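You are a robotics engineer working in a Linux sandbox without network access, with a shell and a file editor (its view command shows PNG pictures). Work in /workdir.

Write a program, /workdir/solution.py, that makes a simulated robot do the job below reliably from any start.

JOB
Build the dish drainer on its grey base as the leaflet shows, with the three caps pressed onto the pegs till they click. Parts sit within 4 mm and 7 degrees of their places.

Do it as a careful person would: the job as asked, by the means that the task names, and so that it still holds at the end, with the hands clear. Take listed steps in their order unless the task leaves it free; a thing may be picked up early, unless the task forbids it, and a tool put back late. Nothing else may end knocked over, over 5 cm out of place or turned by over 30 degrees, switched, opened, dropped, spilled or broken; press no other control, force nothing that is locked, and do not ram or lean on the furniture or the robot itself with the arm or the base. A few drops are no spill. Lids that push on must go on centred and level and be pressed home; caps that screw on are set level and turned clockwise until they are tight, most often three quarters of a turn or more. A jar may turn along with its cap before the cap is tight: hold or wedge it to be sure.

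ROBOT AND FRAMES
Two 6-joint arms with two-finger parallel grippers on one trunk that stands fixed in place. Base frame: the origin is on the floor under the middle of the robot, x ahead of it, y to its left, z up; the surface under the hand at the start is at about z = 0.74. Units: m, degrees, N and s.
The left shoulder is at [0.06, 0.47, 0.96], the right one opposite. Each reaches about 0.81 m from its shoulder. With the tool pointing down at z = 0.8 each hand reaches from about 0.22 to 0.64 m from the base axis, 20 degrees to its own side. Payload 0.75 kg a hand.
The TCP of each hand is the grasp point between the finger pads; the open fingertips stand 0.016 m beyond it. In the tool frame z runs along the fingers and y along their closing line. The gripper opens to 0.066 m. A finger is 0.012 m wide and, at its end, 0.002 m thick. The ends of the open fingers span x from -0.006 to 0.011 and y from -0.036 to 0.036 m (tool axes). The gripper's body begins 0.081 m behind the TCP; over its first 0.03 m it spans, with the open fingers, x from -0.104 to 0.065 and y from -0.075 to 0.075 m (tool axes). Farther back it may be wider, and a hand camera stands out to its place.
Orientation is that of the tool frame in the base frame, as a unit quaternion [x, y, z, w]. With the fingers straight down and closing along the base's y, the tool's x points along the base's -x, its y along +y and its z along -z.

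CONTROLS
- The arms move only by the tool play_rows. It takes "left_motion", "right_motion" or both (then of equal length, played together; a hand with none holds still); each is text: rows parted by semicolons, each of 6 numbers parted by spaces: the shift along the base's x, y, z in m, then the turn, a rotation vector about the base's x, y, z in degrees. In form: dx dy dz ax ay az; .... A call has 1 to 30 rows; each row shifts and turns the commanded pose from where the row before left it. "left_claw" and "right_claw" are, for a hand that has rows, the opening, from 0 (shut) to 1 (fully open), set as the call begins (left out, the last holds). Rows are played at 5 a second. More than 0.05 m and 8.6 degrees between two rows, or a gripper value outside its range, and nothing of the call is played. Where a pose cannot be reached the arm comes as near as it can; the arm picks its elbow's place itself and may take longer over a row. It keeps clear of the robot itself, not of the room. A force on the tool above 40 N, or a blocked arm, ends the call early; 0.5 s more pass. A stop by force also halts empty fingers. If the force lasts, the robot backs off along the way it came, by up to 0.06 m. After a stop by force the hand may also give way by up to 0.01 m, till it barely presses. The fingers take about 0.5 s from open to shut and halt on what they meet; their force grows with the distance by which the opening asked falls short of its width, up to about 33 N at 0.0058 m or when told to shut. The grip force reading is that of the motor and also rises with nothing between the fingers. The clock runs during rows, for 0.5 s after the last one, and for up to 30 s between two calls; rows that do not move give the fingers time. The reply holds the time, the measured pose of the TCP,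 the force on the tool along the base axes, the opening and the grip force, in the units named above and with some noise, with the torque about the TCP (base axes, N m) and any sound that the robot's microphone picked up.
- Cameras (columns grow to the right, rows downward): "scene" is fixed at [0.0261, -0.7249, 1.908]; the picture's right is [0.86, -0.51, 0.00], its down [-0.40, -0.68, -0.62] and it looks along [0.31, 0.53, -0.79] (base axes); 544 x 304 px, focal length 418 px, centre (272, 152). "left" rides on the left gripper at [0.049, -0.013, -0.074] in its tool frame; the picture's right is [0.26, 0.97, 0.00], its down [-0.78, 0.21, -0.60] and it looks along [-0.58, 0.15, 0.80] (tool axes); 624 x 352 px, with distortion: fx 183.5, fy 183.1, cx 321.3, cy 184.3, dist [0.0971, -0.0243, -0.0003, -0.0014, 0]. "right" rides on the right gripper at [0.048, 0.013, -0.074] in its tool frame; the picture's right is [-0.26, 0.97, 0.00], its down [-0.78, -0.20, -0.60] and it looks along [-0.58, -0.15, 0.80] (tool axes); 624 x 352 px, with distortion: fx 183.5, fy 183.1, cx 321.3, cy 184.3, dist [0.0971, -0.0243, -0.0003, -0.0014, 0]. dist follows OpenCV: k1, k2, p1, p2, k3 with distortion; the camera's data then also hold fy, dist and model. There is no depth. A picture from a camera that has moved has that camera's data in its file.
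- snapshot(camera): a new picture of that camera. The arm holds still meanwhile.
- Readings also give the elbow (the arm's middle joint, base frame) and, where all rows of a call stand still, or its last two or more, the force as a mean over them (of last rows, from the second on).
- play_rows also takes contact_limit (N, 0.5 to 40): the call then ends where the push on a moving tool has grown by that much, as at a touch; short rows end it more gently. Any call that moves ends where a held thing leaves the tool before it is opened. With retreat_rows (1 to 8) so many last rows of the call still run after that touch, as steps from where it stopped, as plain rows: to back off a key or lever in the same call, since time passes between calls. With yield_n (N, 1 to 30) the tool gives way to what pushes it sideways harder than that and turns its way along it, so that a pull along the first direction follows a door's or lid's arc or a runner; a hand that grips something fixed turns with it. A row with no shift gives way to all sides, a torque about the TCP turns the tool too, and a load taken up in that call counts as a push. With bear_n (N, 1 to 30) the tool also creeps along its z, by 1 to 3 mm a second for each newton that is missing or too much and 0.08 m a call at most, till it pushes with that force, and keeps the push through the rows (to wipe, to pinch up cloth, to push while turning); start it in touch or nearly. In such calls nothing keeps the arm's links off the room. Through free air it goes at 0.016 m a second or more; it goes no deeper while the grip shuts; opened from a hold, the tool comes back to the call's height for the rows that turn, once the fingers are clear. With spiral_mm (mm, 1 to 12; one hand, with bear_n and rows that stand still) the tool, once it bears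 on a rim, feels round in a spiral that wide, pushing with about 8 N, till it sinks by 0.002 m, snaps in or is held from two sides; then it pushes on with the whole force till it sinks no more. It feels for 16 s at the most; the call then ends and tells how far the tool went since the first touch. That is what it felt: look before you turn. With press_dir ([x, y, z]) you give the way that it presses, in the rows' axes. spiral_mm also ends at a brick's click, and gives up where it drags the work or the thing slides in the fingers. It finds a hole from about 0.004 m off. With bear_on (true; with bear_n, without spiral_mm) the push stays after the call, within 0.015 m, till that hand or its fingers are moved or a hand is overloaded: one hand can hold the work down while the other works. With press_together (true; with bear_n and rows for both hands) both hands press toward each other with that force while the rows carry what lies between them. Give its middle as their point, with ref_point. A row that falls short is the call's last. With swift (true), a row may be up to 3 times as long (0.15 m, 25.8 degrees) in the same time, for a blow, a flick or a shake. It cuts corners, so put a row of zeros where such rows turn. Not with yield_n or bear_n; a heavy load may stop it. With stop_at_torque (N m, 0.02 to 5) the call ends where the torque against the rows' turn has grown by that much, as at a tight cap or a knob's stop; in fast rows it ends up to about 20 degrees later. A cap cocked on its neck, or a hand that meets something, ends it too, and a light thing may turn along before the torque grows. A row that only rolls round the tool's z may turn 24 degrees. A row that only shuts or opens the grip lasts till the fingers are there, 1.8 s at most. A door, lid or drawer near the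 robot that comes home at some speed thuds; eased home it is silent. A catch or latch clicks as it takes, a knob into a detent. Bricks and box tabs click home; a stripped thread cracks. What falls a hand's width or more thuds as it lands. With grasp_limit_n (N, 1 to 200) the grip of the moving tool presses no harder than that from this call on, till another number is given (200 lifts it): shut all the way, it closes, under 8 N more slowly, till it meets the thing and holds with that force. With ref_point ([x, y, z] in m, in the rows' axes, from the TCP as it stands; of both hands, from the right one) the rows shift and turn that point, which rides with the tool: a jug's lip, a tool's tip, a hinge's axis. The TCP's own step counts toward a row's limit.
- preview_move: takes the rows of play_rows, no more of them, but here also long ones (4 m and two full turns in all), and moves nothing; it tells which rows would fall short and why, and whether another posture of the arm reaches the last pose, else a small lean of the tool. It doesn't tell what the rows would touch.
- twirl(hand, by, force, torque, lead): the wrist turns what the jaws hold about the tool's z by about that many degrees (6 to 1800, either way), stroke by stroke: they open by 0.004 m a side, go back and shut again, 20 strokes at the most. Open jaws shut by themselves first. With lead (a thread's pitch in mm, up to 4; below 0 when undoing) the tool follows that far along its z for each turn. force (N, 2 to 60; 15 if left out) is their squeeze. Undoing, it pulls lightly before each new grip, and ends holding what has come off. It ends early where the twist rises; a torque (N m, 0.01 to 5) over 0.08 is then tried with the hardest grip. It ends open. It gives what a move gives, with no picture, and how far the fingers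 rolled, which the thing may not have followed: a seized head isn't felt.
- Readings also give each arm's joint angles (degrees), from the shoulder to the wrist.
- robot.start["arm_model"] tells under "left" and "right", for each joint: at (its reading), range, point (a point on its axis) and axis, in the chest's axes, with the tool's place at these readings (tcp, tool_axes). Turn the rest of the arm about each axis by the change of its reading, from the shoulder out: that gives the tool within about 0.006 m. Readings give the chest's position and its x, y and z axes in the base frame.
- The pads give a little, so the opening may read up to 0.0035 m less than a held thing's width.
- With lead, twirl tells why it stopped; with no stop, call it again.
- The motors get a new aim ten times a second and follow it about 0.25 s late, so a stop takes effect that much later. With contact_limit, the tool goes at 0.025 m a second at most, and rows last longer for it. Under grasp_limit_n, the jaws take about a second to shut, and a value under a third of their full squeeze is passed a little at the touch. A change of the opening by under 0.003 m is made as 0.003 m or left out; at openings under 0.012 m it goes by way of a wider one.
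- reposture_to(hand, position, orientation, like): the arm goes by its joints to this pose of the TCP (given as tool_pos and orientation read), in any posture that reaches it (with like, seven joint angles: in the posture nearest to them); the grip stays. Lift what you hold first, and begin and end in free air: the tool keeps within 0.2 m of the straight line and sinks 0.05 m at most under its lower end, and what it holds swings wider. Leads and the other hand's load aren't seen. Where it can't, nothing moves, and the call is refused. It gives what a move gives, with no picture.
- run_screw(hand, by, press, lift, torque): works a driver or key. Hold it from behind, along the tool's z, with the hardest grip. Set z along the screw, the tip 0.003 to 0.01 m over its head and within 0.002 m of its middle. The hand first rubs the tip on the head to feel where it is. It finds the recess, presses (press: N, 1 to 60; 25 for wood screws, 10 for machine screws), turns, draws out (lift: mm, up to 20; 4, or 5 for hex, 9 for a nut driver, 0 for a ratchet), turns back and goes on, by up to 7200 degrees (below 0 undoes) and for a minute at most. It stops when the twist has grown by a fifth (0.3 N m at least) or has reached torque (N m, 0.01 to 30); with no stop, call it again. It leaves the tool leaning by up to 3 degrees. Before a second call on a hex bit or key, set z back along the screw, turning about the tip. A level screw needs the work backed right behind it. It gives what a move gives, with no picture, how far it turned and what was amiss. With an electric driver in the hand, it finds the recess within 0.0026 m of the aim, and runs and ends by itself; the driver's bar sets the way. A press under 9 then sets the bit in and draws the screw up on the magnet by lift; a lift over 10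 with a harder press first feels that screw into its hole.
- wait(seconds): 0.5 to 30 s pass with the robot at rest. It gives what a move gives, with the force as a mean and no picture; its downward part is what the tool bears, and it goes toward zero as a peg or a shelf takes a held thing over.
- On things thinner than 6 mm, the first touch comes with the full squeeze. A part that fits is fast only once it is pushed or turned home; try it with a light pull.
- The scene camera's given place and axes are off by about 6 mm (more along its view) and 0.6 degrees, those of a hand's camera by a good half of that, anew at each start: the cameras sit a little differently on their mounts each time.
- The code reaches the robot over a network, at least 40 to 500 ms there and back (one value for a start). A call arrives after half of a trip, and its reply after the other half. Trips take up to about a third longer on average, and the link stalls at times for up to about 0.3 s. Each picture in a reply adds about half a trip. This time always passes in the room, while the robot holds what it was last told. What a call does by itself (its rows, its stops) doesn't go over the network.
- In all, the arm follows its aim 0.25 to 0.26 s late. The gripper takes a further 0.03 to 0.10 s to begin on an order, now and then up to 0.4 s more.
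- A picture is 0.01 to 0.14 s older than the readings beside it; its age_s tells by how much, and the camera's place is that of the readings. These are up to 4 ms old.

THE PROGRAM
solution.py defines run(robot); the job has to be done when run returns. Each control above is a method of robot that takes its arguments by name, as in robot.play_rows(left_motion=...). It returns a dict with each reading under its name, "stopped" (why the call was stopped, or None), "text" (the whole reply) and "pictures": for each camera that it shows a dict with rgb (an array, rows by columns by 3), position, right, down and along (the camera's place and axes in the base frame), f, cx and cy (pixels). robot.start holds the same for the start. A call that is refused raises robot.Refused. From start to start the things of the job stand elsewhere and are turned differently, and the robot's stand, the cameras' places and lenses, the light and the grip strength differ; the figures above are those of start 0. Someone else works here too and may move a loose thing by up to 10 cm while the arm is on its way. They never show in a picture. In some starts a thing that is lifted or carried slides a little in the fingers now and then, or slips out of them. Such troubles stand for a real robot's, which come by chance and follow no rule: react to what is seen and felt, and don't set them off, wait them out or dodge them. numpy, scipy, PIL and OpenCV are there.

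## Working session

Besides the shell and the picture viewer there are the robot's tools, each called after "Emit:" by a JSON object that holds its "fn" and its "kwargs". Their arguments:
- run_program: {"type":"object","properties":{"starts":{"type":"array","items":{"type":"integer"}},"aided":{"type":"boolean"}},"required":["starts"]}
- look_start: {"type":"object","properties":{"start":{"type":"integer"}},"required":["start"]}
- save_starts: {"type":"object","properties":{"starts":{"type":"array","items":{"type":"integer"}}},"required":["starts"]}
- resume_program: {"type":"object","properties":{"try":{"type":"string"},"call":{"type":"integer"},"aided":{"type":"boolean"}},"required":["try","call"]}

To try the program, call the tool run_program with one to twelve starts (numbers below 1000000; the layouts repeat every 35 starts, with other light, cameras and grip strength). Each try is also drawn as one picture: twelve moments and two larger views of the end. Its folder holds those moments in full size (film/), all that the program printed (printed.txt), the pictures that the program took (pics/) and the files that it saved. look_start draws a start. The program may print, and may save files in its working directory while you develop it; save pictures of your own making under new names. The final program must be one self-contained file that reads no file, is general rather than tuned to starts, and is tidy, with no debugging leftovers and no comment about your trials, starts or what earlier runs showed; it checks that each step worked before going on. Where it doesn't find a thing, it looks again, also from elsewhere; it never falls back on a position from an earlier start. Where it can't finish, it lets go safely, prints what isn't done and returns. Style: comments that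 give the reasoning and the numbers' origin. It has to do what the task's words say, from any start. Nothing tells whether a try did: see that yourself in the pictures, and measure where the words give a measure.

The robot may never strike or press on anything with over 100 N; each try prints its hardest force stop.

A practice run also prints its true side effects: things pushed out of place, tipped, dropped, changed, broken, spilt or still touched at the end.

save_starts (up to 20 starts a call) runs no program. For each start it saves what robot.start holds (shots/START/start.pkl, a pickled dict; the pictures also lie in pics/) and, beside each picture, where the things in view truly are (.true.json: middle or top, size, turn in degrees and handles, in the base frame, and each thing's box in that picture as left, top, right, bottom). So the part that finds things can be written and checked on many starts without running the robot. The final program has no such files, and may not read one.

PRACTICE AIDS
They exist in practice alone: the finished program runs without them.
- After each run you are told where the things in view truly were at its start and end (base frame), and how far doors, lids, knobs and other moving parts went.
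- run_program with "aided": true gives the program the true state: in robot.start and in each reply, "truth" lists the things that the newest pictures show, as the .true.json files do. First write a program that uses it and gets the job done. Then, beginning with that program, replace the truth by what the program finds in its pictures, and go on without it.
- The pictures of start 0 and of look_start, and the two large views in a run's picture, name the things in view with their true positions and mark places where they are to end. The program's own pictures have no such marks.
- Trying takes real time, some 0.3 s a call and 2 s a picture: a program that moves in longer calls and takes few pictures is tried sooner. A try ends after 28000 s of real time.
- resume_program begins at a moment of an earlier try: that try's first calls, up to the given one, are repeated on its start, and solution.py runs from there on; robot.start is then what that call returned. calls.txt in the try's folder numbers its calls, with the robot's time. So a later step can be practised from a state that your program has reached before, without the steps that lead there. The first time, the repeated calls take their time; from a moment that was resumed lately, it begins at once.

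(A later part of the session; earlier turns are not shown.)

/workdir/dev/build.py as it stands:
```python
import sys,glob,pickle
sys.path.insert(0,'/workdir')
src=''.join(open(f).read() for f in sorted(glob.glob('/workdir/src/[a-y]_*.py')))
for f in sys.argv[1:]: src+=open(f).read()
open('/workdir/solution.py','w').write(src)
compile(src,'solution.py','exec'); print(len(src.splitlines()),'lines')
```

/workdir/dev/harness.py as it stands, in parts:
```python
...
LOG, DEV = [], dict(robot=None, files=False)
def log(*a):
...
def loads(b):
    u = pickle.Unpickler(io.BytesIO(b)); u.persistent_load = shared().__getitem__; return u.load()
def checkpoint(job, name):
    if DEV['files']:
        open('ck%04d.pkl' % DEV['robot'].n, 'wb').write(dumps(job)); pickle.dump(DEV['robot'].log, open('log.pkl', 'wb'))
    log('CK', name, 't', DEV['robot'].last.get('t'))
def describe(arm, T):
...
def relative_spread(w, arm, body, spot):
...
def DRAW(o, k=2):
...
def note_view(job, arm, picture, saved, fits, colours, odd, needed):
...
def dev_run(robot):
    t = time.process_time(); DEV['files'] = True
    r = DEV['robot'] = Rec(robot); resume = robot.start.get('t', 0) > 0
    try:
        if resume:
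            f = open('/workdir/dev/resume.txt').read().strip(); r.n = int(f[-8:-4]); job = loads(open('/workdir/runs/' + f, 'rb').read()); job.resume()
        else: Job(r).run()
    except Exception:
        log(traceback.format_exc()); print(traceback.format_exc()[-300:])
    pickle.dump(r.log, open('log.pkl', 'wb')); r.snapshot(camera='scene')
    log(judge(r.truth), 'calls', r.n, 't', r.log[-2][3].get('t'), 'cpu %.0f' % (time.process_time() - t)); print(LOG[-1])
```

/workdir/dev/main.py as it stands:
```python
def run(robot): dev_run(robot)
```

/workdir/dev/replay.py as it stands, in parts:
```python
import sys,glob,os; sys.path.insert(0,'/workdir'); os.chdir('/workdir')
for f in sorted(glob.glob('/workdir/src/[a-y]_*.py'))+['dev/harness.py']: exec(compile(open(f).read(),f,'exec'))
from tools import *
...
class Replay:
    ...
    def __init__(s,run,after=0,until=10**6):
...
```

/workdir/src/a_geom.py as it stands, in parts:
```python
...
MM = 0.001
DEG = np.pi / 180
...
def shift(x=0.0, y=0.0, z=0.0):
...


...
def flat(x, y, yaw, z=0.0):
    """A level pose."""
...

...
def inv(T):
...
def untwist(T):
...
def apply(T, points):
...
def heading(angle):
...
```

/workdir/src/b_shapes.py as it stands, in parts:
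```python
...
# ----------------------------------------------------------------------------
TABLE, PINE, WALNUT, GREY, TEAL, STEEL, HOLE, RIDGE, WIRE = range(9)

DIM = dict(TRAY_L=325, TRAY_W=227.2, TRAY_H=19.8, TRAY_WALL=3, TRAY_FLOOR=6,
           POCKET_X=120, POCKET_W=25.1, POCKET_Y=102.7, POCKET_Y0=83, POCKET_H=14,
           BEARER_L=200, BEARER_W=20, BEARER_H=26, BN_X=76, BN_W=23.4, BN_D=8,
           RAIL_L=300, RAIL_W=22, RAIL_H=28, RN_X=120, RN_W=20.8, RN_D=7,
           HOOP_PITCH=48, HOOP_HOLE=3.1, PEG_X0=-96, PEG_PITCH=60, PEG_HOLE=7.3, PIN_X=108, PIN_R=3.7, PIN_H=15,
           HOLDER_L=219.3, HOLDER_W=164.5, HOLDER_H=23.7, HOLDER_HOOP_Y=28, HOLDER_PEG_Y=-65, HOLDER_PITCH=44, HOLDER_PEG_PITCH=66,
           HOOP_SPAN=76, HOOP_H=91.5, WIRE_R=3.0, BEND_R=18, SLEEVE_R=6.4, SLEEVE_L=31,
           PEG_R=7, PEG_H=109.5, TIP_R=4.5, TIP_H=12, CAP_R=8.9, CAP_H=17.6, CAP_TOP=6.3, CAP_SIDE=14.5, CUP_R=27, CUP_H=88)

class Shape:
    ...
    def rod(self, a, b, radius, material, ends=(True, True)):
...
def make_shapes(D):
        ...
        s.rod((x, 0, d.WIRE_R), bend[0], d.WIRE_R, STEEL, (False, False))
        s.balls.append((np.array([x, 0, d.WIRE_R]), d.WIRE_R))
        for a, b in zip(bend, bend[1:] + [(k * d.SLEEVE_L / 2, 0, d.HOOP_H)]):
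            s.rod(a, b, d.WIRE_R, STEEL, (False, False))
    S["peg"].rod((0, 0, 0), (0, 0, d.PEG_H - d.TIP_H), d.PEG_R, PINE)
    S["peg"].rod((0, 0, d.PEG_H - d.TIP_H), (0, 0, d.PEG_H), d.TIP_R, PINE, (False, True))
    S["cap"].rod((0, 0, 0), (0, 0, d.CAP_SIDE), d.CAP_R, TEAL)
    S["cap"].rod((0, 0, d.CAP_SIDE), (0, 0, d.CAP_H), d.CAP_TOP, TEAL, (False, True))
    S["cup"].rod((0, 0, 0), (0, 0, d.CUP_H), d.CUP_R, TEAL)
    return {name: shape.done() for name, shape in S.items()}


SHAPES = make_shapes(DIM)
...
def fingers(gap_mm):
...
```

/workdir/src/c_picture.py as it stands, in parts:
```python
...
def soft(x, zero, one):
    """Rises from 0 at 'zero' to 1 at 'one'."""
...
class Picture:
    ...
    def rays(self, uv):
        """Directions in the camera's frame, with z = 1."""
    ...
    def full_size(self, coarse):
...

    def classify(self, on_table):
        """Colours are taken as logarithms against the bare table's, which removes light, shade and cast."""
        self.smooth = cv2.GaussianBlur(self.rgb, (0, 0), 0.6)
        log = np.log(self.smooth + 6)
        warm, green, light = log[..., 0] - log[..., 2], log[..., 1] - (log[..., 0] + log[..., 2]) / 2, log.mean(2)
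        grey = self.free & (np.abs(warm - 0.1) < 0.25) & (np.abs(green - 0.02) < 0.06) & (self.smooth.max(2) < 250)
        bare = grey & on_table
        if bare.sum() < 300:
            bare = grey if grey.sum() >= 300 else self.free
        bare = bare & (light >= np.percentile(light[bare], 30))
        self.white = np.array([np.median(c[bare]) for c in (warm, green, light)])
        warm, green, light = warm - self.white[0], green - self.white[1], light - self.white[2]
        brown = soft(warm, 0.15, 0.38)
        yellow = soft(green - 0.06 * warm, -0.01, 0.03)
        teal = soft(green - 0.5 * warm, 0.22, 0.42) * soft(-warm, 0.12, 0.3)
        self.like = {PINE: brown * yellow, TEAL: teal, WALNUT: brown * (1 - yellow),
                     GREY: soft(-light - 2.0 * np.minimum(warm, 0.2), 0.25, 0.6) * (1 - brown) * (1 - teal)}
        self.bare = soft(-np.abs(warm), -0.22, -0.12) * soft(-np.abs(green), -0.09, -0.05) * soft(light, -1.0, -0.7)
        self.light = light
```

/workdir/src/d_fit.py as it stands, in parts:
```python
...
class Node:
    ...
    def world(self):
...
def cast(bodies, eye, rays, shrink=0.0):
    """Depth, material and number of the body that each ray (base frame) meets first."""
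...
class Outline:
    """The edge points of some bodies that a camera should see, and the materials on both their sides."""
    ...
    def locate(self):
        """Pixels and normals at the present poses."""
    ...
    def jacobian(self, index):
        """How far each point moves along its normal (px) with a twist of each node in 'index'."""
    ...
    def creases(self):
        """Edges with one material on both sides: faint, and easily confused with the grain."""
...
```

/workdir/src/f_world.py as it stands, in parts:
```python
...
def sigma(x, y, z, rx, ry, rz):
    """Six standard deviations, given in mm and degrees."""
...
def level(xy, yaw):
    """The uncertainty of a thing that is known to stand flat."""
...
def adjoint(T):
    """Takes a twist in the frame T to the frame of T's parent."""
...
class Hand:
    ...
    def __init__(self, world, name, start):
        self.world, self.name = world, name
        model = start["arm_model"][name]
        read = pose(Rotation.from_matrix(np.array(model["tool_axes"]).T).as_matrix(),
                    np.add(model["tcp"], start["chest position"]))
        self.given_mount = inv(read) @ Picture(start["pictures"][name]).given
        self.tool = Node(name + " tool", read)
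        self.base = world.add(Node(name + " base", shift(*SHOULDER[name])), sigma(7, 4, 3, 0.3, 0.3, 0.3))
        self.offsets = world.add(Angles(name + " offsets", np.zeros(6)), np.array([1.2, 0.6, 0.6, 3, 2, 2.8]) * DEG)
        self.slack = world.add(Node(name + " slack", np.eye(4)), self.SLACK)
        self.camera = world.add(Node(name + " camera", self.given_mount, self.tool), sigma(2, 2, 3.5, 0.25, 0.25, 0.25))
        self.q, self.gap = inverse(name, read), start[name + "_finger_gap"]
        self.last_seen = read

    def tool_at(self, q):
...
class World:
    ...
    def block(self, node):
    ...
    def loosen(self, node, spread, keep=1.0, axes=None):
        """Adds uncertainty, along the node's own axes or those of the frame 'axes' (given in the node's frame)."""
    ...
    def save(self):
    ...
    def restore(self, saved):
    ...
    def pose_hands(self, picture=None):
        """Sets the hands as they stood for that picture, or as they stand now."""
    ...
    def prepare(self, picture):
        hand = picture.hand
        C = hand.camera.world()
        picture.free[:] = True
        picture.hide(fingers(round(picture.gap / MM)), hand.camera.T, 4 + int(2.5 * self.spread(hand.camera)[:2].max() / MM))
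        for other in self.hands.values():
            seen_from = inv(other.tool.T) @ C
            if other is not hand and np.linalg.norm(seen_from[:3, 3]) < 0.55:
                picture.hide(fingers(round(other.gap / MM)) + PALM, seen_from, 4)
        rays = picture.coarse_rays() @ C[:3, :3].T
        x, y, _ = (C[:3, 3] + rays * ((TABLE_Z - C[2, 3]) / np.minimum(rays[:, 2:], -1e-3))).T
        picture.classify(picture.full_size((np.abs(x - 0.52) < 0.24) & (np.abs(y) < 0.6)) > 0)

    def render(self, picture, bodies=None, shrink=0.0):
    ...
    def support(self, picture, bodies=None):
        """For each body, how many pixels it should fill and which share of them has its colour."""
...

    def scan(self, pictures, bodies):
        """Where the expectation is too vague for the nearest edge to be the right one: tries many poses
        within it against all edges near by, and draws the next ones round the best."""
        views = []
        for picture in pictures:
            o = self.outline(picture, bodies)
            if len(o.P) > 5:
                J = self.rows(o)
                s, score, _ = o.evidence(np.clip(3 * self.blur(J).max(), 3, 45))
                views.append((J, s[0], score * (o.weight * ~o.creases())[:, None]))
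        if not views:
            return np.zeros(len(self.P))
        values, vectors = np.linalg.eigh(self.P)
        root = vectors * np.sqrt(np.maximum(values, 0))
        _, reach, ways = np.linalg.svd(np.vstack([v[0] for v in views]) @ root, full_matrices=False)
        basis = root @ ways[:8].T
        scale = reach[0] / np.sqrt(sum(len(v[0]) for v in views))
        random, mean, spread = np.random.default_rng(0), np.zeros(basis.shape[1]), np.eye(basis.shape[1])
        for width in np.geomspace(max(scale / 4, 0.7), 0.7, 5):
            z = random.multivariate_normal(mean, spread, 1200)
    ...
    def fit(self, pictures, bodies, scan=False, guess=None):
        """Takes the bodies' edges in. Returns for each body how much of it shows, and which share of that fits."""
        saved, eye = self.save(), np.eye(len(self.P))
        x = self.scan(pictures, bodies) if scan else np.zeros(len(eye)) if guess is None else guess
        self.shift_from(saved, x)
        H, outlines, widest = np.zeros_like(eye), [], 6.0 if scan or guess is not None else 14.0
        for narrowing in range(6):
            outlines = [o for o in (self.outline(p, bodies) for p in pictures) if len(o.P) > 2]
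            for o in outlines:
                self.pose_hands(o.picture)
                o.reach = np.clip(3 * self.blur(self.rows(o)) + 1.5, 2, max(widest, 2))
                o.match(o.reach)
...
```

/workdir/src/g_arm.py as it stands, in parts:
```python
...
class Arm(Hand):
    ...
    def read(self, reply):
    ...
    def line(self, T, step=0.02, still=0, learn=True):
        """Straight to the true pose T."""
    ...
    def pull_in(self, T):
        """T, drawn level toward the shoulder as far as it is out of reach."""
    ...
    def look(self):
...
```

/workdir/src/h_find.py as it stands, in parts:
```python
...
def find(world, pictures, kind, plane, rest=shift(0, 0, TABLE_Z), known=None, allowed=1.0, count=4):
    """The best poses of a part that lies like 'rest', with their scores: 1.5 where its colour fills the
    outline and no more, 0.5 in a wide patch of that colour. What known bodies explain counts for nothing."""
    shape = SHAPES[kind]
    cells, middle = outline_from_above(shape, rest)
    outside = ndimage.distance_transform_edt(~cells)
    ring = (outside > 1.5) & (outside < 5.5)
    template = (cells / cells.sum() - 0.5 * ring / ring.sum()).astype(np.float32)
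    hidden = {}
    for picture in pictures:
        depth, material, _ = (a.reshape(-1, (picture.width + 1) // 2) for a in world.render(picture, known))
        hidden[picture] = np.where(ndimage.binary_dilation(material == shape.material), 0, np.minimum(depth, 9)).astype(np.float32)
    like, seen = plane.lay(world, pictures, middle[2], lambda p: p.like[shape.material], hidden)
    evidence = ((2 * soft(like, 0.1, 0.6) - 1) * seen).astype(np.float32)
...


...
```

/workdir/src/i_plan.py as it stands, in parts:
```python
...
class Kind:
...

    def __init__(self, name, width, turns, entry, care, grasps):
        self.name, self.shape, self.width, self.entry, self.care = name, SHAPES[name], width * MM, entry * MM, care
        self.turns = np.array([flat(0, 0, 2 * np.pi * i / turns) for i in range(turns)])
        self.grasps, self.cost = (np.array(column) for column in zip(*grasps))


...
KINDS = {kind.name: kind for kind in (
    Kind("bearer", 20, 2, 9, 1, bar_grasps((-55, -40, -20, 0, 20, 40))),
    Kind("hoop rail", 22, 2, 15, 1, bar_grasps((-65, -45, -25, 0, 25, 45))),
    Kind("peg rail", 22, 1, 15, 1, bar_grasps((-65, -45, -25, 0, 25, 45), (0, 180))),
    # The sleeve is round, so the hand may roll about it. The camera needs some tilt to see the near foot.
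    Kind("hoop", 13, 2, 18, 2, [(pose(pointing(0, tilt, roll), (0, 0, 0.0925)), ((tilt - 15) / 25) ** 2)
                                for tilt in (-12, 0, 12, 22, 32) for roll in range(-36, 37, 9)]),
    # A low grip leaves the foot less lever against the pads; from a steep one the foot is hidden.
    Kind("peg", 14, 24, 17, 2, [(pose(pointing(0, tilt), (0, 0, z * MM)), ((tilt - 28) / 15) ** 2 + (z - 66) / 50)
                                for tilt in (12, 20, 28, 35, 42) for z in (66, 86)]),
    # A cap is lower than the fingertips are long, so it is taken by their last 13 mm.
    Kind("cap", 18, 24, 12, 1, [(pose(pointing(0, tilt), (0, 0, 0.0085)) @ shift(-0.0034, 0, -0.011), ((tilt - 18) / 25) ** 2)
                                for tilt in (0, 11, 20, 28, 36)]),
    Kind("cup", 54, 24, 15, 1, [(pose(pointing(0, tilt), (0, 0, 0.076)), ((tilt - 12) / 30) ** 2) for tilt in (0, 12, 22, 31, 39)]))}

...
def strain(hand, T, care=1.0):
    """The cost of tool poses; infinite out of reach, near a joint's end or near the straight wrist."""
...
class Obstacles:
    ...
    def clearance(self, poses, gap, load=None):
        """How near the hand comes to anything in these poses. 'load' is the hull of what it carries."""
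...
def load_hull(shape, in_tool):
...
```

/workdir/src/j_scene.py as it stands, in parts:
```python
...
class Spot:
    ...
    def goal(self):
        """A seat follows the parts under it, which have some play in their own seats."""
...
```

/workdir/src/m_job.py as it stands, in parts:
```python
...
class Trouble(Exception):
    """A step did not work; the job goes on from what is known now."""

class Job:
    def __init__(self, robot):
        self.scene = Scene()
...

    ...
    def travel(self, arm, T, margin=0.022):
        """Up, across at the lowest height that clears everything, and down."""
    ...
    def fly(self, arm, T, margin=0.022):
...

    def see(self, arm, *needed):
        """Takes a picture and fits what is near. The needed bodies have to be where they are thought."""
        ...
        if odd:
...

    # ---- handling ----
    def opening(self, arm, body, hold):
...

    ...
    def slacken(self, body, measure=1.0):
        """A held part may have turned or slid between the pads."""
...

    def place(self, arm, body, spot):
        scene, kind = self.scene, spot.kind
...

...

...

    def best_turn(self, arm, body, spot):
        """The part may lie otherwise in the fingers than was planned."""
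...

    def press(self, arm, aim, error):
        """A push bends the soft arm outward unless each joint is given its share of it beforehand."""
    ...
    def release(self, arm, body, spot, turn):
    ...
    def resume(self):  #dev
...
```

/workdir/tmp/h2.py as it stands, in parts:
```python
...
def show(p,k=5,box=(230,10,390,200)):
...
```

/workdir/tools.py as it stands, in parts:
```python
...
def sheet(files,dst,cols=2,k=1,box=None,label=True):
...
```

View /workdir/tmp/a.png

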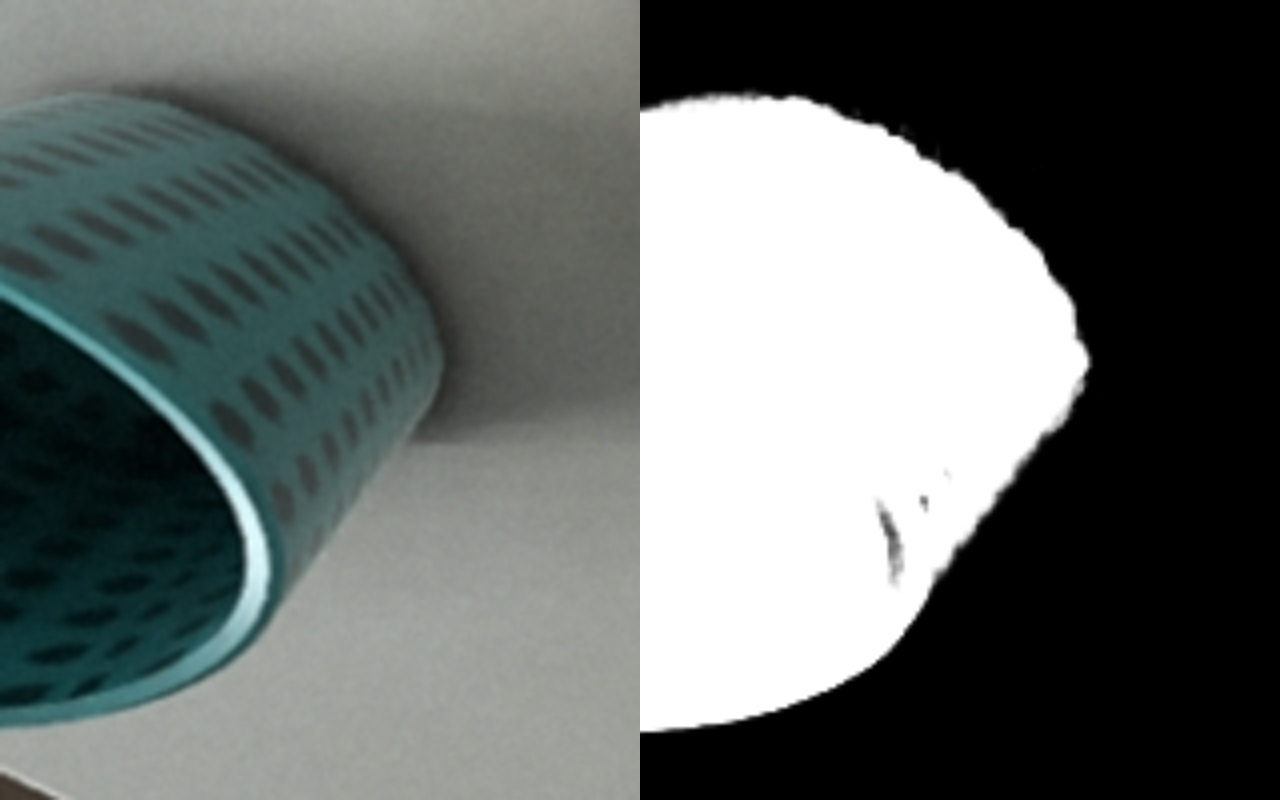

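```bash
cd /workdir && python3 - <<'E'
import re
def sub(f,a,b,n=1):
    s=open(f).read(); assert s.count(a)>=1,(f,a); open(f,'w').write(s.replace(a,b) if n==0 else s.replace(a,b,n))
open('dev/ed.py','w').write('''def sub(f,a,b,n=1):
    f='/workdir/'+f if '/' in f else __import__('glob').glob('/workdir/src/'+f+'_*.py')[0]
    s=open(f).read(); assert s.count(a)>=1,(f,a); assert n!=1 or s.count(a)==1,('many',f,a); open(f,'w').write(s.replace(a,b))
''')
exec(open('dev/ed.py').read())
sub('b',"TABLE, PINE, WALNUT, GREY, TEAL, STEEL, HOLE, RIDGE, WIRE = range(9)","TABLE, PINE, WALNUT, GREY, TEAL, GLOSS, STEEL, HOLE, RIDGE, WIRE = range(10)")
sub('b','''    S["cup"].rod((0, 0, 0), (0, 0, d.CUP_H), d.CUP_R, TEAL)
''','''    S["cup"].rod((0, 0, d.CUP_Z0), (0, 0, d.LIP_Z), d.CUP_R, GLOSS, (True, False))
    S["cup"].rod((0, 0, d.LIP_Z), (0, 0, d.CUP_H), d.LIP_R, GLOSS)
''')
sub('b',"CUP_R=27, CUP_H=88)","CUP_R=27, CUP_H=88.5, LIP_R=27.5, LIP_Z=87, CUP_Z0=0)")
sub('c','''        self.like = {PINE: brown * yellow, TEAL: teal, WALNUT: brown * (1 - yellow),
''','''        gloss = soft(green - 0.5 * warm, 0.04, 0.14) * soft(green, 0.01, 0.05)     # the cup pales toward its outline
        self.like = {PINE: brown * yellow, TEAL: teal, GLOSS: gloss, WALNUT: brown * (1 - yellow),
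''')
sub('c','''    def classify(self, on_table):
        """Colours are taken as logarithms against the bare table's, which removes light, shade and cast."""''','''    def classify(self, on_table, usual):
        """Colours are taken as logarithms against the bare table's, which removes light, shade and cast.
        Where too little of the table shows, the camera's usual white has to do."""''')
sub('c','''        if bare.sum() < 300:
            bare = grey if grey.sum() >= 300 else self.free
        bare = bare & (light >= np.percentile(light[bare], 30))
        self.white = np.array([np.median(c[bare]) for c in (warm, green, light)])
''','''        if bare.sum() < 2000 and usual:
            self.white = np.median(usual, 0)
        else:
            bare = next(mask for mask in (bare, grey, self.free) if mask.sum() >= 300)
            bare = bare & (light >= np.percentile(light[bare], 30))
            self.white = np.array([np.median(c[bare]) for c in (warm, green, light)])
            usual.append(self.white)
''')
sub('f','''        picture.classify(picture.full_size((np.abs(x - 0.52) < 0.24) & (np.abs(y) < 0.6)) > 0)
''','''        bare = (np.abs(x - 0.52) < 0.24) & (np.abs(y) < 0.6)
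        bare[bare] = np.isinf(cast([body for body in self.bodies if body.shape.material == GREY], C[:3, 3], rays[bare])[0])
        picture.classify(picture.full_size(bare) > 0, hand.whites)
''')
sub('f',"        self.last_seen = read\n","        self.last_seen, self.whites = read, []\n")
sub('h',"ndimage.binary_dilation(material == shape.material)","ndimage.binary_dilation(np.isin(material, (shape.material, GLOSS)))")
E
cat >> dev/replay.py <<'E'
def from_checkpoint(run,n,until=10**6):
    r=Replay(run,n,until); r.job=loads(open(f'/workdir/runs/{run}/ck{n:04d}.pkl','rb').read())
    for a in r.job.arms.values(): a.__dict__.setdefault('whites',[])
    return r.job
E
cat > tmp/w2.py <<'E'
exec(open('/workdir/dev/replay.py').read())
job=from_checkpoint('030_start3',213,234)
old=Job.see; ims=[]; ps=[]
def see(self,arm,*needed):
    p=old(self,arm,*needed); ps.append(p)
Job.see=see
try: job.resume()
except (Replay.End,Stopped,Trouble): pass
w=job.scene; cup=w.parts['cup'][0]; s=w.save()
for ch in [{},dict(CUP_H=88,LIP_Z=86.5),dict(CUP_H=89,LIP_Z=88),dict(LIP_R=27.2),dict(LIP_R=27.9),dict(CUP_R=26.6),dict(CUP_R=26.2),dict(CUP_Z0=1),dict(CUP_Z0=2)]:
    cup.shape=make_shapes({**DIM,**ch})['cup']; w.restore(s); w.loosen(cup,level(3,0)); f=w.fit(ps[:3],[cup],scan=True)[cup]; print(ch,np.round(f,2),cup.place())
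    if not ch: ims=[DRAW(o,3)[:660,:500] for o in w.outlines]
sheet(ims,'tmp/a.png',3,1)
E
export OMP_NUM_THREADS=1; python3 tmp/w2.py
```

```text
{} [44.87  0.66] [ 0.473 -0.551  0.74 ]
{'CUP_H': 88, 'LIP_Z': 86.5} [45.37  0.67] [ 0.473 -0.551  0.74 ]
{'CUP_H': 89, 'LIP_Z': 88} [43.79  0.6 ] [ 0.473 -0.551  0.74 ]
{'LIP_R': 27.2} [45.07  0.54] [ 0.473 -0.551  0.74 ]
{'LIP_R': 27.9} [45.15  0.62] [ 0.473 -0.552  0.74 ]
{'CUP_R': 26.6} [45.57  0.56] [ 0.473 -0.551  0.74 ]
{'CUP_R': 26.2} [46.71  0.5 ] [ 0.473 -0.551  0.74 ]
{'CUP_Z0': 1} [45.12  0.68] [ 0.473 -0.551  0.74 ]
{'CUP_Z0': 2} [45.31  0.64] [ 0.473 -0.551  0.74 ]
```

View /workdir/tmp/a.png

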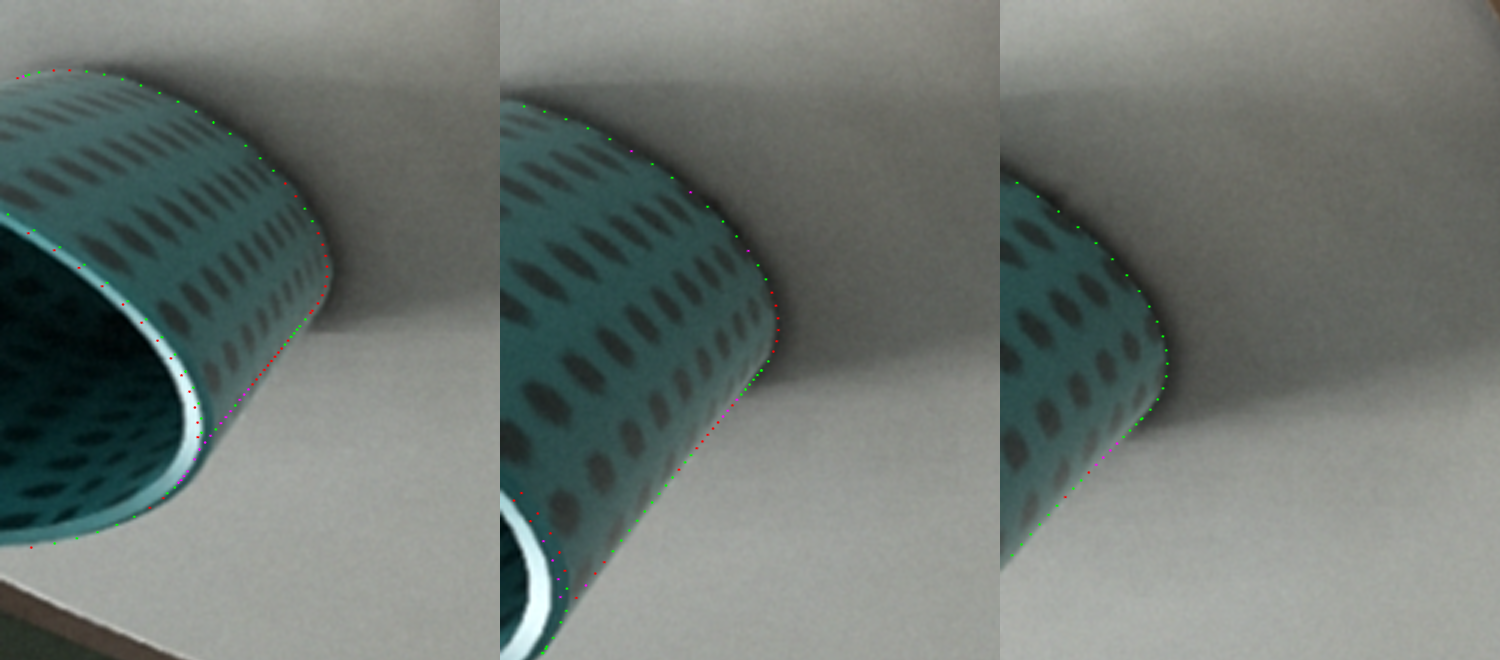

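```bash
cd /workdir && python3 - <<'E'
exec(open('dev/ed.py').read())
sub('b','''    S["cup"].rod((0, 0, d.CUP_Z0), (0, 0, d.LIP_Z)''','''    S["cup"].rod((0, 0, 0), (0, 0, d.LIP_Z)''')
sub('b',"CUP_H=88.5, LIP_R=27.5, LIP_Z=87, CUP_Z0=0)","CUP_H=88.3, LIP_R=27.5, LIP_Z=86.8)")
sub('f','''    def scan(self, pictures, bodies):''','''    def doubt(self, body, points, covariance=None):
        """How unsure these points of the body are across its axis, against its parent."""
        P = self.P[self.block(body), self.block(body)] if covariance is None else covariance
        return max(np.sqrt(np.trace(A @ P @ A.T) / 2) for point in points for A in [adjoint(shift(*-np.array(point)))[:2]])

    def foresee(self, picture, body, T):
        """The covariance that a held body would be left with after a picture like this one from the tool pose T."""
        picture.hand.tool.T = T
        outline = Outline(picture, picture.hand.camera, [body], self.bodies)
        outline.locate()
        J = outline.jacobian({body: 0})
        self.pose_hands()
        P = self.P[self.block(body), self.block(body)]
        return np.linalg.solve(np.eye(6) + P @ J.T @ (J * (2 * outline.weight * ~outline.creases())[:, None]), P)

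    def scan(self, pictures, bodies):''')
sub('i','''    def __init__(self, name, width, turns, entry, care, grasps):
        self.name, self.shape, self.width, self.entry, self.care = name, SHAPES[name], width * MM, entry * MM, care
''','''    def __init__(self, name, width, turns, entry, care, span, grasps):
        self.name, self.shape, self.width, self.entry, self.care = name, SHAPES[name], width * MM, entry * MM, care
        self.feet = np.array([(-span / 2, 0, 0), (span / 2, 0, 0)]) * MM
''')
sub('i','"bearer", 20, 2, 9, 1, ','"bearer", 20, 2, 9, 1, 190, ')
sub('i','"hoop rail", 22, 2, 15, 1, ','"hoop rail", 22, 2, 15, 1, 240, ')
sub('i','"peg rail", 22, 1, 15, 1, ','"peg rail", 22, 1, 15, 1, 240, ')
sub('i','"hoop", 13, 2, 18, 2, ','"hoop", 13, 2, 18, 2, 76, ')
sub('i','"peg", 14, 24, 17, 2, ','"peg", 14, 24, 17, 2, 0, ')
sub('i','"cap", 18, 24, 12, 1, ','"cap", 18, 24, 12, 1, 0, ')
sub('i','"cup", 54, 24, 15, 1, ','"cup", 54, 24, 15, 1, 0, ')
s=open('src/m_job.py').read()
a=s.index("    def see(self, arm, *needed):"); b=s.index("    # ---- handling ----")
s=s[:a]+'''    def see(self, arm, body):
        """Takes a picture and fits what is near. Things that are not where they were are left out. The body
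        is also tried farther from where it was: it may have been moved, or have slid in the fingers."""
        scene, picture = self.scene, arm.look()
        eye = arm.camera.place()
        near = [one for one in scene.bodies if np.linalg.norm(one.place() - eye) < 0.3 + 0.7 * one.shape.high.max()]
        saved = scene.save()
        fits = scene.fit([picture], near, scan=True)
        colours = scene.support(picture)
        odd = [one for one in near if absent(*fits[one], *colours[one])]
        note_view(self, arm, picture, saved, fits, colours, odd, [body])  #dev
        if odd:
            scene.restore(saved)
            fits.update(scene.fit([picture], [one for one in near if one not in odd], scan=True))
        saved = scene.save()
        if body is self.load[arm]:
            self.slacken(body, 6)
        else:
            scene.loosen(body, level(8, 5) if body.parent is None else sigma(3, 3, 4, 4, 4, 3))
        wide = scene.fit([picture], [body], scan=True)[body]
        if np.prod(wide) > 1.12 * np.prod(fits[body]) + 1.5:
            log("   WIDE", np.round(wide, 2), (untwist(inv(saved[0][body][0]) @ body.T) * U).round(1))  #dev
            fits[body], colours = wide, scene.support(picture)
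        else:
            scene.restore(saved)
        if absent(*fits[body], *colours[body]):
            log("   ABSENT")  #dev
        return picture

'''+s[b:]
s=s.replace('''class Job:
''','''def absent(shown, fitting, pixels, coloured):
    """Whether a thing's edges and its colour together say that it is not there."""
    return shown > 6 and fitting < 0.35 and coloured < 0.7 or pixels > 150 and coloured < 0.35 and (shown < 6 or fitting < 0.6)


class Job:
''')
a=s.index("    def place(self, arm, body, spot):"); b=s.index("    def best_turn(")
s=s[:a]+'''    def show(self, arm, body, picture, hover):
        """Steel mirrors wood, and pine is lost before pine: holds the part before a plain ground near by."""
        scene, feet = self.scene, KINDS[body.kind].feet
        if scene.doubt(body, feet) < 0.45 * MM:
            return False
        obstacles, hull = scene.obstacles(body), load_hull(body.shape, body.T)
        ways = np.array([(*(radius * heading(angle))[:2], up) for radius, up in ((0.022, 0), (0.04, 0.01), (0.07, 0.03), (0.12, 0.09))
                         for angle in np.arange(10) * 36 * DEG])
        options = [(scene.doubt(body, feet, scene.foresee(picture, body, T)) + np.linalg.norm(way) / 700, T)
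                   for way in ways for T in [shift(*way) @ hover]
                   if np.isfinite(strain(arm.name, T)) and obstacles.clearance([T], arm.gap, hull) > 0.008]
        shown = False
        for expected, T in sorted(options, key=lambda option: option[0])[:2]:
            if scene.doubt(body, feet) > max(0.45 * MM, 1.2 * expected):
                self.fly(arm, T, 0.008)
                self.see(arm, body)
                log("  show", (T - hover)[:3, 3].round(3), "%.2f %.2f" % (expected / MM, scene.doubt(body, feet) / MM))  #dev
                shown = True
        return shown

    def place(self, arm, body, spot):
        scene, kind = self.scene, spot.kind
        turn = self.best_turn(arm, body, spot)
        dither = np.eye(4)

        def aim(height):
            return shift(0, 0, height) @ spot.goal() @ dither @ turn @ inv(body.T)

        def error():
            """The part's origin from its goal, in the base frame."""
            return body.place() - spot.goal()[:3, 3]

        def wide_of_aim():
            """How far the worse foot is from over its place."""
            return np.linalg.norm((apply(body.world(), kind.feet) - apply(aim(0) @ body.T, kind.feet))[:, :2], axis=1).max()

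        log("PLACE", arm.name, body.kind, spot.goal()[:3, 3].round(3), describe(arm, aim(0)))  #dev
        self.travel(arm, arm.pull_in(aim(spot.entry + 0.03)))
        for attempt in range(12):
            self.slacken(body, 0.5 if attempt == 0 else 1.0)
            picture = self.see(arm, body)
            if spot.entry and self.show(arm, body, picture, arm.pull_in(aim(spot.entry + 0.02))):
                self.fly(arm, arm.pull_in(aim(spot.entry + 0.022)), 0.008)
            arm.line(arm.pull_in(aim(spot.entry + 0.013)))
            self.see(arm, body)
            if not spot.entry:
                break
            # After three misses the aim itself may be off, so the tries wander outward on a sunflower's spiral.
            out = 0.7 * np.sqrt(max(attempt - 2, 0))
            dither = flat(*out * MM * heading(2.4 * attempt)[:2], 0)
            for again in range(4):
                for height in (0.007, 0.003):
                    arm.line(aim(spot.entry + height))
                if wide_of_aim() < (0.8 + 0.2 * again) * MM:
                    break
                arm.line(aim(spot.entry + 0.012))
            e0 = error(), wide_of_aim() / MM, again  #dev
            inside = False
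            for depth in (0.004, 0.010):
                arm.line(aim(max(spot.entry - depth, -0.001)), 0.002, learn=False)
                log("  plunge", (e0[0] / MM).round(1), "%.1f %d" % e0[1:], (error() / MM).round(1), "F", arm.force, "sd", relative_spread(scene, arm, body, spot), arm.heard)  #dev
                inside = error()[2] < spot.entry - 0.55 * depth
                if not inside or body.kind == "cap":
                    break
            dither = np.eye(4)
            if inside:
                break
            arm.line(shift(0, 0, spot.entry + 0.008 - error()[2]) @ arm.tool.T, 0.004, learn=False)
            arm.line(arm.pull_in(aim(spot.entry + 0.025)))
        else:
            raise Trouble("the %s does not go in" % body.kind)
        if body.kind == "cap" and spot.entry:
            self.press(arm, aim, error)
        else:
            for over in (0.001, 0.003, 0.005):
                arm.line(aim(-over), 0.003, learn=False)
                log("  down", (error() / MM).round(1), "F", arm.force)  #dev
                if error()[2] < 0.8 * MM:
                    break
        self.release(arm, body, spot, turn)

'''+s[b:]
open('src/m_job.py','w').write(s)
sub('dev/harness.py',"job = loads(open('/workdir/runs/' + f, 'rb').read()); job.resume()","job = loads(open('/workdir/runs/' + f, 'rb').read()); upgrade(job); job.resume()")
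sub('dev/harness.py',"def checkpoint(job, name):","def upgrade(job):\n    for a in job.arms.values(): a.__dict__.setdefault('whites', [])\ndef checkpoint(job, name):")
sub('f',"        if not views:\n            return np.zeros(len(self.P))","        if not views:\n            return np.zeros(len(self.P))")
sub('f',"""        saved, eye = self.save(), np.eye(len(self.P))
        x = self.scan(""","""        if not bodies:
            return {}
        saved, eye = self.save(), np.eye(len(self.P))
        x = self.scan(""")
E
cat > tmp/w3.py <<'E'
exec(open('/workdir/dev/replay.py').read())
job=from_checkpoint(sys.argv[1],int(sys.argv[2]),int(sys.argv[3])); upgrade(job)
t=time.time()
try: job.resume()
except (Replay.End,Stopped,Trouble) as e: print(repr(e))
print('\n'.join(l[:190] for l in LOG)); print(time.time()-t)
E
export OMP_NUM_THREADS=1; python3 tmp/w3.py 030_start3 213 240; python3 tmp/w3.py 030_start22 113 140 | grep -v plunge
```

```text
Trouble('the hoop is not between the fingers')
213 CK hoop t None
213 route hoop 2.9
213 PICK right hoop [0.541 -0.431 0.745] reach 0.444 lean 29 q456 37 49 -27
218    see [-1.1 -0.6 -0.7] hoop [0. 0. -0. 0. 0. -0.] 18/0.90 c0.98
223    see [0.3 0.1 0.1] hoop [0. 0. -0. 0. 0. 0.] 22/0.90 c0.98
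227    see [-0.1 -0.1 0.1] hoop [0. 0. 0. 0. 0. 0.] 22/0.84 c0.98
229   shut 0.0381 [-1.1 0.2 -0.1 0.1 -0.1 0.2]
1.1892659664154053
End()
113 CK bearer t None
113 route bearer 1.2
113 PICK left bearer [0.332 0.38 0.74] reach 0.337 lean 15 q456 -5 47 -10
118    see [0.2 0. 0.1] bearer [-0. -0.1 0. 0. 0. 0.1] 71/0.88 c1.00
120    see [-0.1 -0.2 0.] bearer [-0. 0. -0. 0. 0. 0.] 54/0.84 c1.00
122    see [-0.1 -0. 0.1] bearer [0. 0. -0. 0. -0. -0.] 52/0.73 c1.00
123   shut 0.0189 [0.1 1. -1.1 -0. -0.2 -0.5]
125    see [-0. 0.1 -0.1] bearer [0.3 -0.1 0.1 -0. -0.1 0.2] 48/0.78 c1.00
125    WIDE [51.19 0.89] [2.8 0.3 -0.7 0.1 0.8 0.3]
125 PLACE left bearer [0.362 0.061 0.746] reach 0.483 lean 14 q456 17 46 110
129    see [-0.2 0.4 0.3] bearer [-0.1 -0.1 -0.1 -0.1 0.4 -0.1] 51/0.51 c1.00
129    WIDE [47.55 0.88] [-3.4 -0.3 -2.2 -0.7 -0. 0.2]
131    see [-0.1 0.1 0.1] bearer [-0.1 0. -0.2 -0.1 -0.2 -0.] 46/0.89 c1.00
137    see [-0. 0.1 -0.1] bearer [0.1 0. -0. -0. -0.3 -0.1] 44/0.91 c1.00
139    see [-0. 0. 0.] bearer [-0. 0. -0.1 -0. -0. -0.] 43/0.95 c1.00
2.994086742401123
```

```bash
cd /workdir && echo 030_start3/ck0213.pkl > dev/resume.txt && python3 dev/build.py dev/harness.py dev/main.py
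```

```text
2200 lines
```

Emit:
{"fn": "resume_program", "kwargs": {"try": "030_start3", "call": 213, "aided": true}}

```text
start 3: the program ran to its end; ended at 616 s after 326 calls; force stops 0; side effects: none; picture: runs/031_start3/film.png
truly, at the start (base frame, m): drainer base middle [0.364, -0.019, 0.75], turned -93.0 degrees; notched bearer middle [0.438, 0.351, 0.753], turned -95.0 degrees; notched bearer middle [0.533, 0.445, 0.753], turned 59.0 degrees; hoop rail middle [0.43, 0.192, 0.754], turned -5.0 degrees; hoop rail middle [0.425, 0.245, 0.754], turned 0.0 degrees; peg rail middle [0.393, 0.299, 0.761], turned 1.0 degrees; plate hoop middle [0.552, -0.245, 0.794], turned -90.0 degrees; plate hoop middle [0.552, -0.289, 0.794], turned -90.0 degrees; plate hoop middle [0.552, -0.333, 0.794], turned -90.0 degrees; plate hoop middle [0.552, -0.377, 0.794], turned -90.0 degrees; plate hoop middle [0.552, -0.421, 0.794], turned -90.0 degrees; glass peg middle [0.459, -0.268, 0.8], turned -90.0 degrees; glass peg middle [0.459, -0.334, 0.8], turned -90.0 degrees; glass peg middle [0.459, -0.4, 0.8], turned -90.0 degrees; cutlery cup middle [0.485, -0.543, 0.785], turned 71.0 degrees; peg cap middle [0.383, -0.276, 0.749], turned 4.0 degrees
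truly, at the end (base frame, m): drainer base middle [0.365, -0.019, 0.75], turned -94.0 degrees; notched bearer middle [0.373, 0.1, 0.759], turned -94.0 degrees; notched bearer middle [0.358, -0.14, 0.759], turned 86.0 degrees; hoop rail middle [0.366, -0.02, 0.771], turned -94.0 degrees; hoop rail middle [0.29, -0.015, 0.771], turned -94.0 degrees; peg rail middle [0.441, -0.025, 0.778], turned -93.0 degrees; plate hoop middle [0.331, 0.03, 0.817], turned -93.0 degrees; plate hoop middle [0.328, -0.015, 0.817], turned -93.0 degrees; plate hoop middle [0.322, -0.113, 0.817], turned -93.0 degrees; plate hoop middle [0.325, -0.064, 0.817], turned -93.0 degrees; plate hoop middle [0.334, 0.078, 0.817], turned -93.0 degrees; glass peg middle [0.447, 0.071, 0.823], turned 11.0 degrees; glass peg middle [0.444, 0.011, 0.823], turned 11.0 degrees; glass peg middle [0.44, -0.048, 0.823], turned 12.0 degrees; cutlery cup middle [0.485, -0.543, 0.785], turned 71.0 degrees; peg cap middle [0.383, -0.276, 0.749], turned 4.0 degrees
body, legs)
    ~~~~~~~~~~^^^^^^^^^^^^
  File "solution.py", line 2061, in carry
    self.pick(arm, body, G)
    ~~~~~~~~~^^^^^^^^^^^^^^
  File "solution.py", line 1909, in pick
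    raise Trouble("the %s is not between the fingers" % body.kind)
<run_path>.Trouble: the cap is not between the fingers

539 JUDGE BAD br0.8 br1.9 hl1.4 hl1.5 pl0.7 hp1.9 hp1.9 hp2.1 hp1.6 hp1.7 pg0.7 pg0.9 pg0.9 cp416.6 cp266.3 calls 539 t 615.6 cpu 30
```

```bash
cd /workdir; grep -v "   see\|down\|CK\|route" runs/031_start3/log.txt | cut -c1-150 | head -90; grep "ODD\|ABSENT" runs/031_start3/log.txt | cut -c1-200 | head
```

```text
225   shut 0.0096 [0.3 -0.6 0.3 -0. -0.2 -0.1]
227 PLACE right hoop [0.33 0.072 0.767] reach 0.513 lean 30 q456 -2 36 72
233   show [0.018 -0.013 0.] 0.35 0.49
235   show [0.012 -0.038 0.01] 0.37 0.35
238    WIDE [8.27 1.] [-0.6 2.5 0.7 1.3 0.1 0.3]
250   plunge [-0.6 -0.3 20.2] 0.7 3 [0.5 3.1 18.6] F [-0.1 0.5 5.1] sd [4.9 7.3 4.8 7.] 
255    WIDE [18.79 0.73] [0.3 -6.3 -0.4 -4.2 0.6 -0.4]
255   show [0.018 -0.013 0.] 0.33 0.43
261   plunge [-0.1 0. 20.6] 0.1 0 [-0.3 0. 13.7] F [0.2 1. 3.] sd [0.3 0.3 0.3 0.5] 
262   plunge [-0.1 0. 20.6] 0.1 0 [-0.4 -0.2 7.2] F [-0.6 1.1 3.1] sd [0.3 0.3 0.3 0.5] 
269   END [0.2 -0.1 1.3 0.1 0.2 -0.2]
284   shut 0.009 [-1.1 -0.6 -2.4 0.2 -0.2 -0.]
286 PLACE right hoop [0.326 0.024 0.767] reach 0.496 lean 22 q456 -7 43 73
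292   show [0.022 0. 0.] 0.31 0.33
301   plunge [0.7 -0.2 21.1] 0.7 1 [0. -0.2 13.4] F [1.4 0.7 2.2] sd [0.3 0.2 0.3 0.3] 
302   plunge [0.7 -0.2 21.1] 0.7 1 [-0.5 -0.2 6.8] F [0.4 1.2 3.] sd [0.3 0.2 0.3 0.3] 
309   END [0.2 -0.1 1.1 -0. 0.2 -0.1]
324   shut 0.0096 [0.7 -0.2 0.7 0.2 0.4 -0.1]
326 PLACE right hoop [0.322 -0.024 0.767] reach 0.481 lean 15 q456 -10 50 73
332   show [-0.022 0. 0.] 0.39 0.36
347   plunge [-0.7 0.1 20.3] 0.7 3 [-0.3 0.5 14.4] F [-1.9 0.2 1.] sd [0.3 0.2 0.3 0.4] 
348   plunge [-0.7 0.1 20.3] 0.7 3 [-0.5 0.3 8.4] F [-0.3 1.1 2.2] sd [0.3 0.2 0.3 0.4] 
354   END [0. 1. 1.1 -1.5 -0. -0.2]
364   shut 0.0093 [-0.3 -0.1 -0.4 -0.3 0.2 0.1]
366 PLACE right hoop [0.319 -0.072 0.767] reach 0.485 lean 0 q456 -0 65 61
372   show [0.018 0.013 0.] 0.45 0.41
378   plunge [-0.1 -0.2 19.4] 0.3 0 [-0.5 0. 14.2] F [-0.1 -0.3 1.9] sd [0.3 0.4 0.3 0.5] 
379   plunge [-0.1 -0.2 19.4] 0.3 0 [-0.3 0.2 9.] F [-0.1 0.5 2.6] sd [0.3 0.4 0.3 0.5] 
386   END [0.1 0.7 1.1 -0.9 0.1 0.]
400   shut 0.009 [-2.3 0.2 -1.6 -0.1 -0.2 0.1]
402 PLACE right hoop [0.315 -0.119 0.767] reach 0.423 lean 12 q456 -14 52 71
408   show [0.018 0.013 0.] 0.31 0.30
414   plunge [-0. -0.1 20.6] 0.1 0 [-0.8 -0.7 14.2] F [0.4 1. 3.3] sd [0.3 0.2 0.3 0.3] 
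415   plunge [-0. -0.1 20.6] 0.1 0 [-0.9 0.1 7.2] F [0.9 0.2 2.2] sd [0.3 0.2 0.3 0.3] 
420   END [-0. -0.1 0.6 0.1 0. -0.2]
430   shut 0.0127 [-0.9 1.1 -1.1 -0.1 0.2 0.2]
432 PLACE right peg [0.444 0.063 0.768] reach 0.546 lean 35 q456 1 35 -2
451   plunge [-0.3 1.2 29.] 1.2 3 [0.3 0.2 13.5] F [0.3 1.1 3.8] sd [0.3 0.4] 
452   plunge [-0.3 1.2 29.] 1.2 3 [0.1 0.1 6.6] F [-0.3 1.3 3.4] sd [0.3 0.4] 
457   END [-0.2 -0.1 -0. 0.1 -0.2 -0.]
472   shut 0.0127 [0.9 -0.8 0.4 0. 0. -0.]
474 PLACE right peg [0.439 0.003 0.768] reach 0.518 lean 27 q456 4 37 -8
486   plunge [-0.6 0.6 20.3] 0.8 1 [0.3 0.4 13.8] F [0.1 -0.8 2.4] sd [0.3 0.3] 
487   plunge [-0.6 0.6 20.3] 0.8 1 [0.1 -0.2 7.6] F [0.4 0. 3.] sd [0.3 0.3] 
492   END [0.2 0.2 0. 0. -0. -0.]
505   shut 0.0127 [0.6 -0.1 -0. -0.1 0.2 -0.]
507 PLACE right peg [0.435 -0.056 0.768] reach 0.497 lean 19 q456 -4 43 11
516   plunge [-0.1 -0.4 19.7] 0.4 0 [0.5 -0.3 13.6] F [-0.1 0.8 2.3] sd [0.4 0.3] 
517   plunge [-0.1 -0.4 19.7] 0.4 0 [0.3 -0.2 5.8] F [-0.5 -2.6 2.2] sd [0.4 0.3] 
522   END [0.1 -0. -0.1 0.1 -0.1 -0.]
526    ABSENT
528    ABSENT
533    ABSENT
538   shut 0.0 [-0.4 0.8 -0.2 -0.1 -0.3 -0.3]
538 Traceback (most recent call last):
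  File "solution.py", line 2194, in dev_run
    f = open('/workdir/dev/resume.txt').read().strip(); r.n = int(f[-8:-4]); job = loads(open('/workdir/runs/' + f, 'rb').read()); upgrade(job); job.r
                                                                                                                                                 ~~~~~
  File "solution.py", line 2114, in resume
    self.build()  #dev
    ~~~~~~~~~~^^
  File "solution.py", line 2102, in build
    self.carry(body, legs)
    ~~~~~~~~~~^^^^^^^^^^^^
  File "solution.py", line 2061, in carry
    self.pick(arm, body, G)
    ~~~~~~~~~^^^^^^^^^^^^^^
  File "solution.py", line 1909, in pick
    raise Trouble("the %s is not between the fingers" % body.kind)
<run_path>.Trouble: the cap is not between the fingers

539 JUDGE BAD br0.8 br1.9 hl1.4 hl1.5 pl0.7 hp1.9 hp1.9 hp2.1 hp1.6 hp1.7 pg0.7 pg0.9 pg0.9 cp416.6 cp266.3 calls 539 t 615.6 cpu 30
526    see [-0.5 0. 0.2] cap [-0. -0. -0. -0. 0. 0.] 15/0.00 c0.00 ODD cap 15/0.00 c548/0.00
526    ABSENT
528    see [-0.2 -0. 0.1] cap [-0. -0. -0. -0. 0. 0.] 15/0.00 c0.00 ODD cap 15/0.00 c628/0.00
528    ABSENT
533    see [-0. -0.1 0.] cap [0. -0. -0. 0. -0. 0.] 16/0.00 c0.00 ODD cap 16/0.00 c848/0.00
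533    ABSENT
```

```bash
cd /workdir && grep "PICK" runs/031_start3/log.txt | tail -1; grep "confirm cap" runs/030_start3/log.txt; python3 -c "
from tools import *
sheet(['runs/031_start3/v0526.jpg','runs/031_start3/v0522.jpg'],'tmp/a.png',2,0.7)
import pickle
L=pickle.load(open('runs/031_start3/log.pkl','rb'))
seen={}
for n,name,kw,r in L:
    c=[tuple(t['centre']) for t in r.get('truth',[]) if 'cap' in t['name']]
    for x in c:
        seen.setdefault(x,[]).append(n)
print({k:(v[0],v[-1]) for k,v in seen.items()})
"
```

```text
522 PICK right cap [0.534 -0.099 0.74] reach 0.529 lean 28 q456 30 41 -63
37 confirm cap [0.373 -0.285  0.74]: 28 0.85 colour 1.00
37 confirm cap [0.534 -0.102  0.74]: 26 0.79 colour 0.87
37 confirm cap [0.269 -0.457  0.74]: 19 0.70 colour 0.89
{(0.383, -0.276, 0.749): (214, 538)}
```

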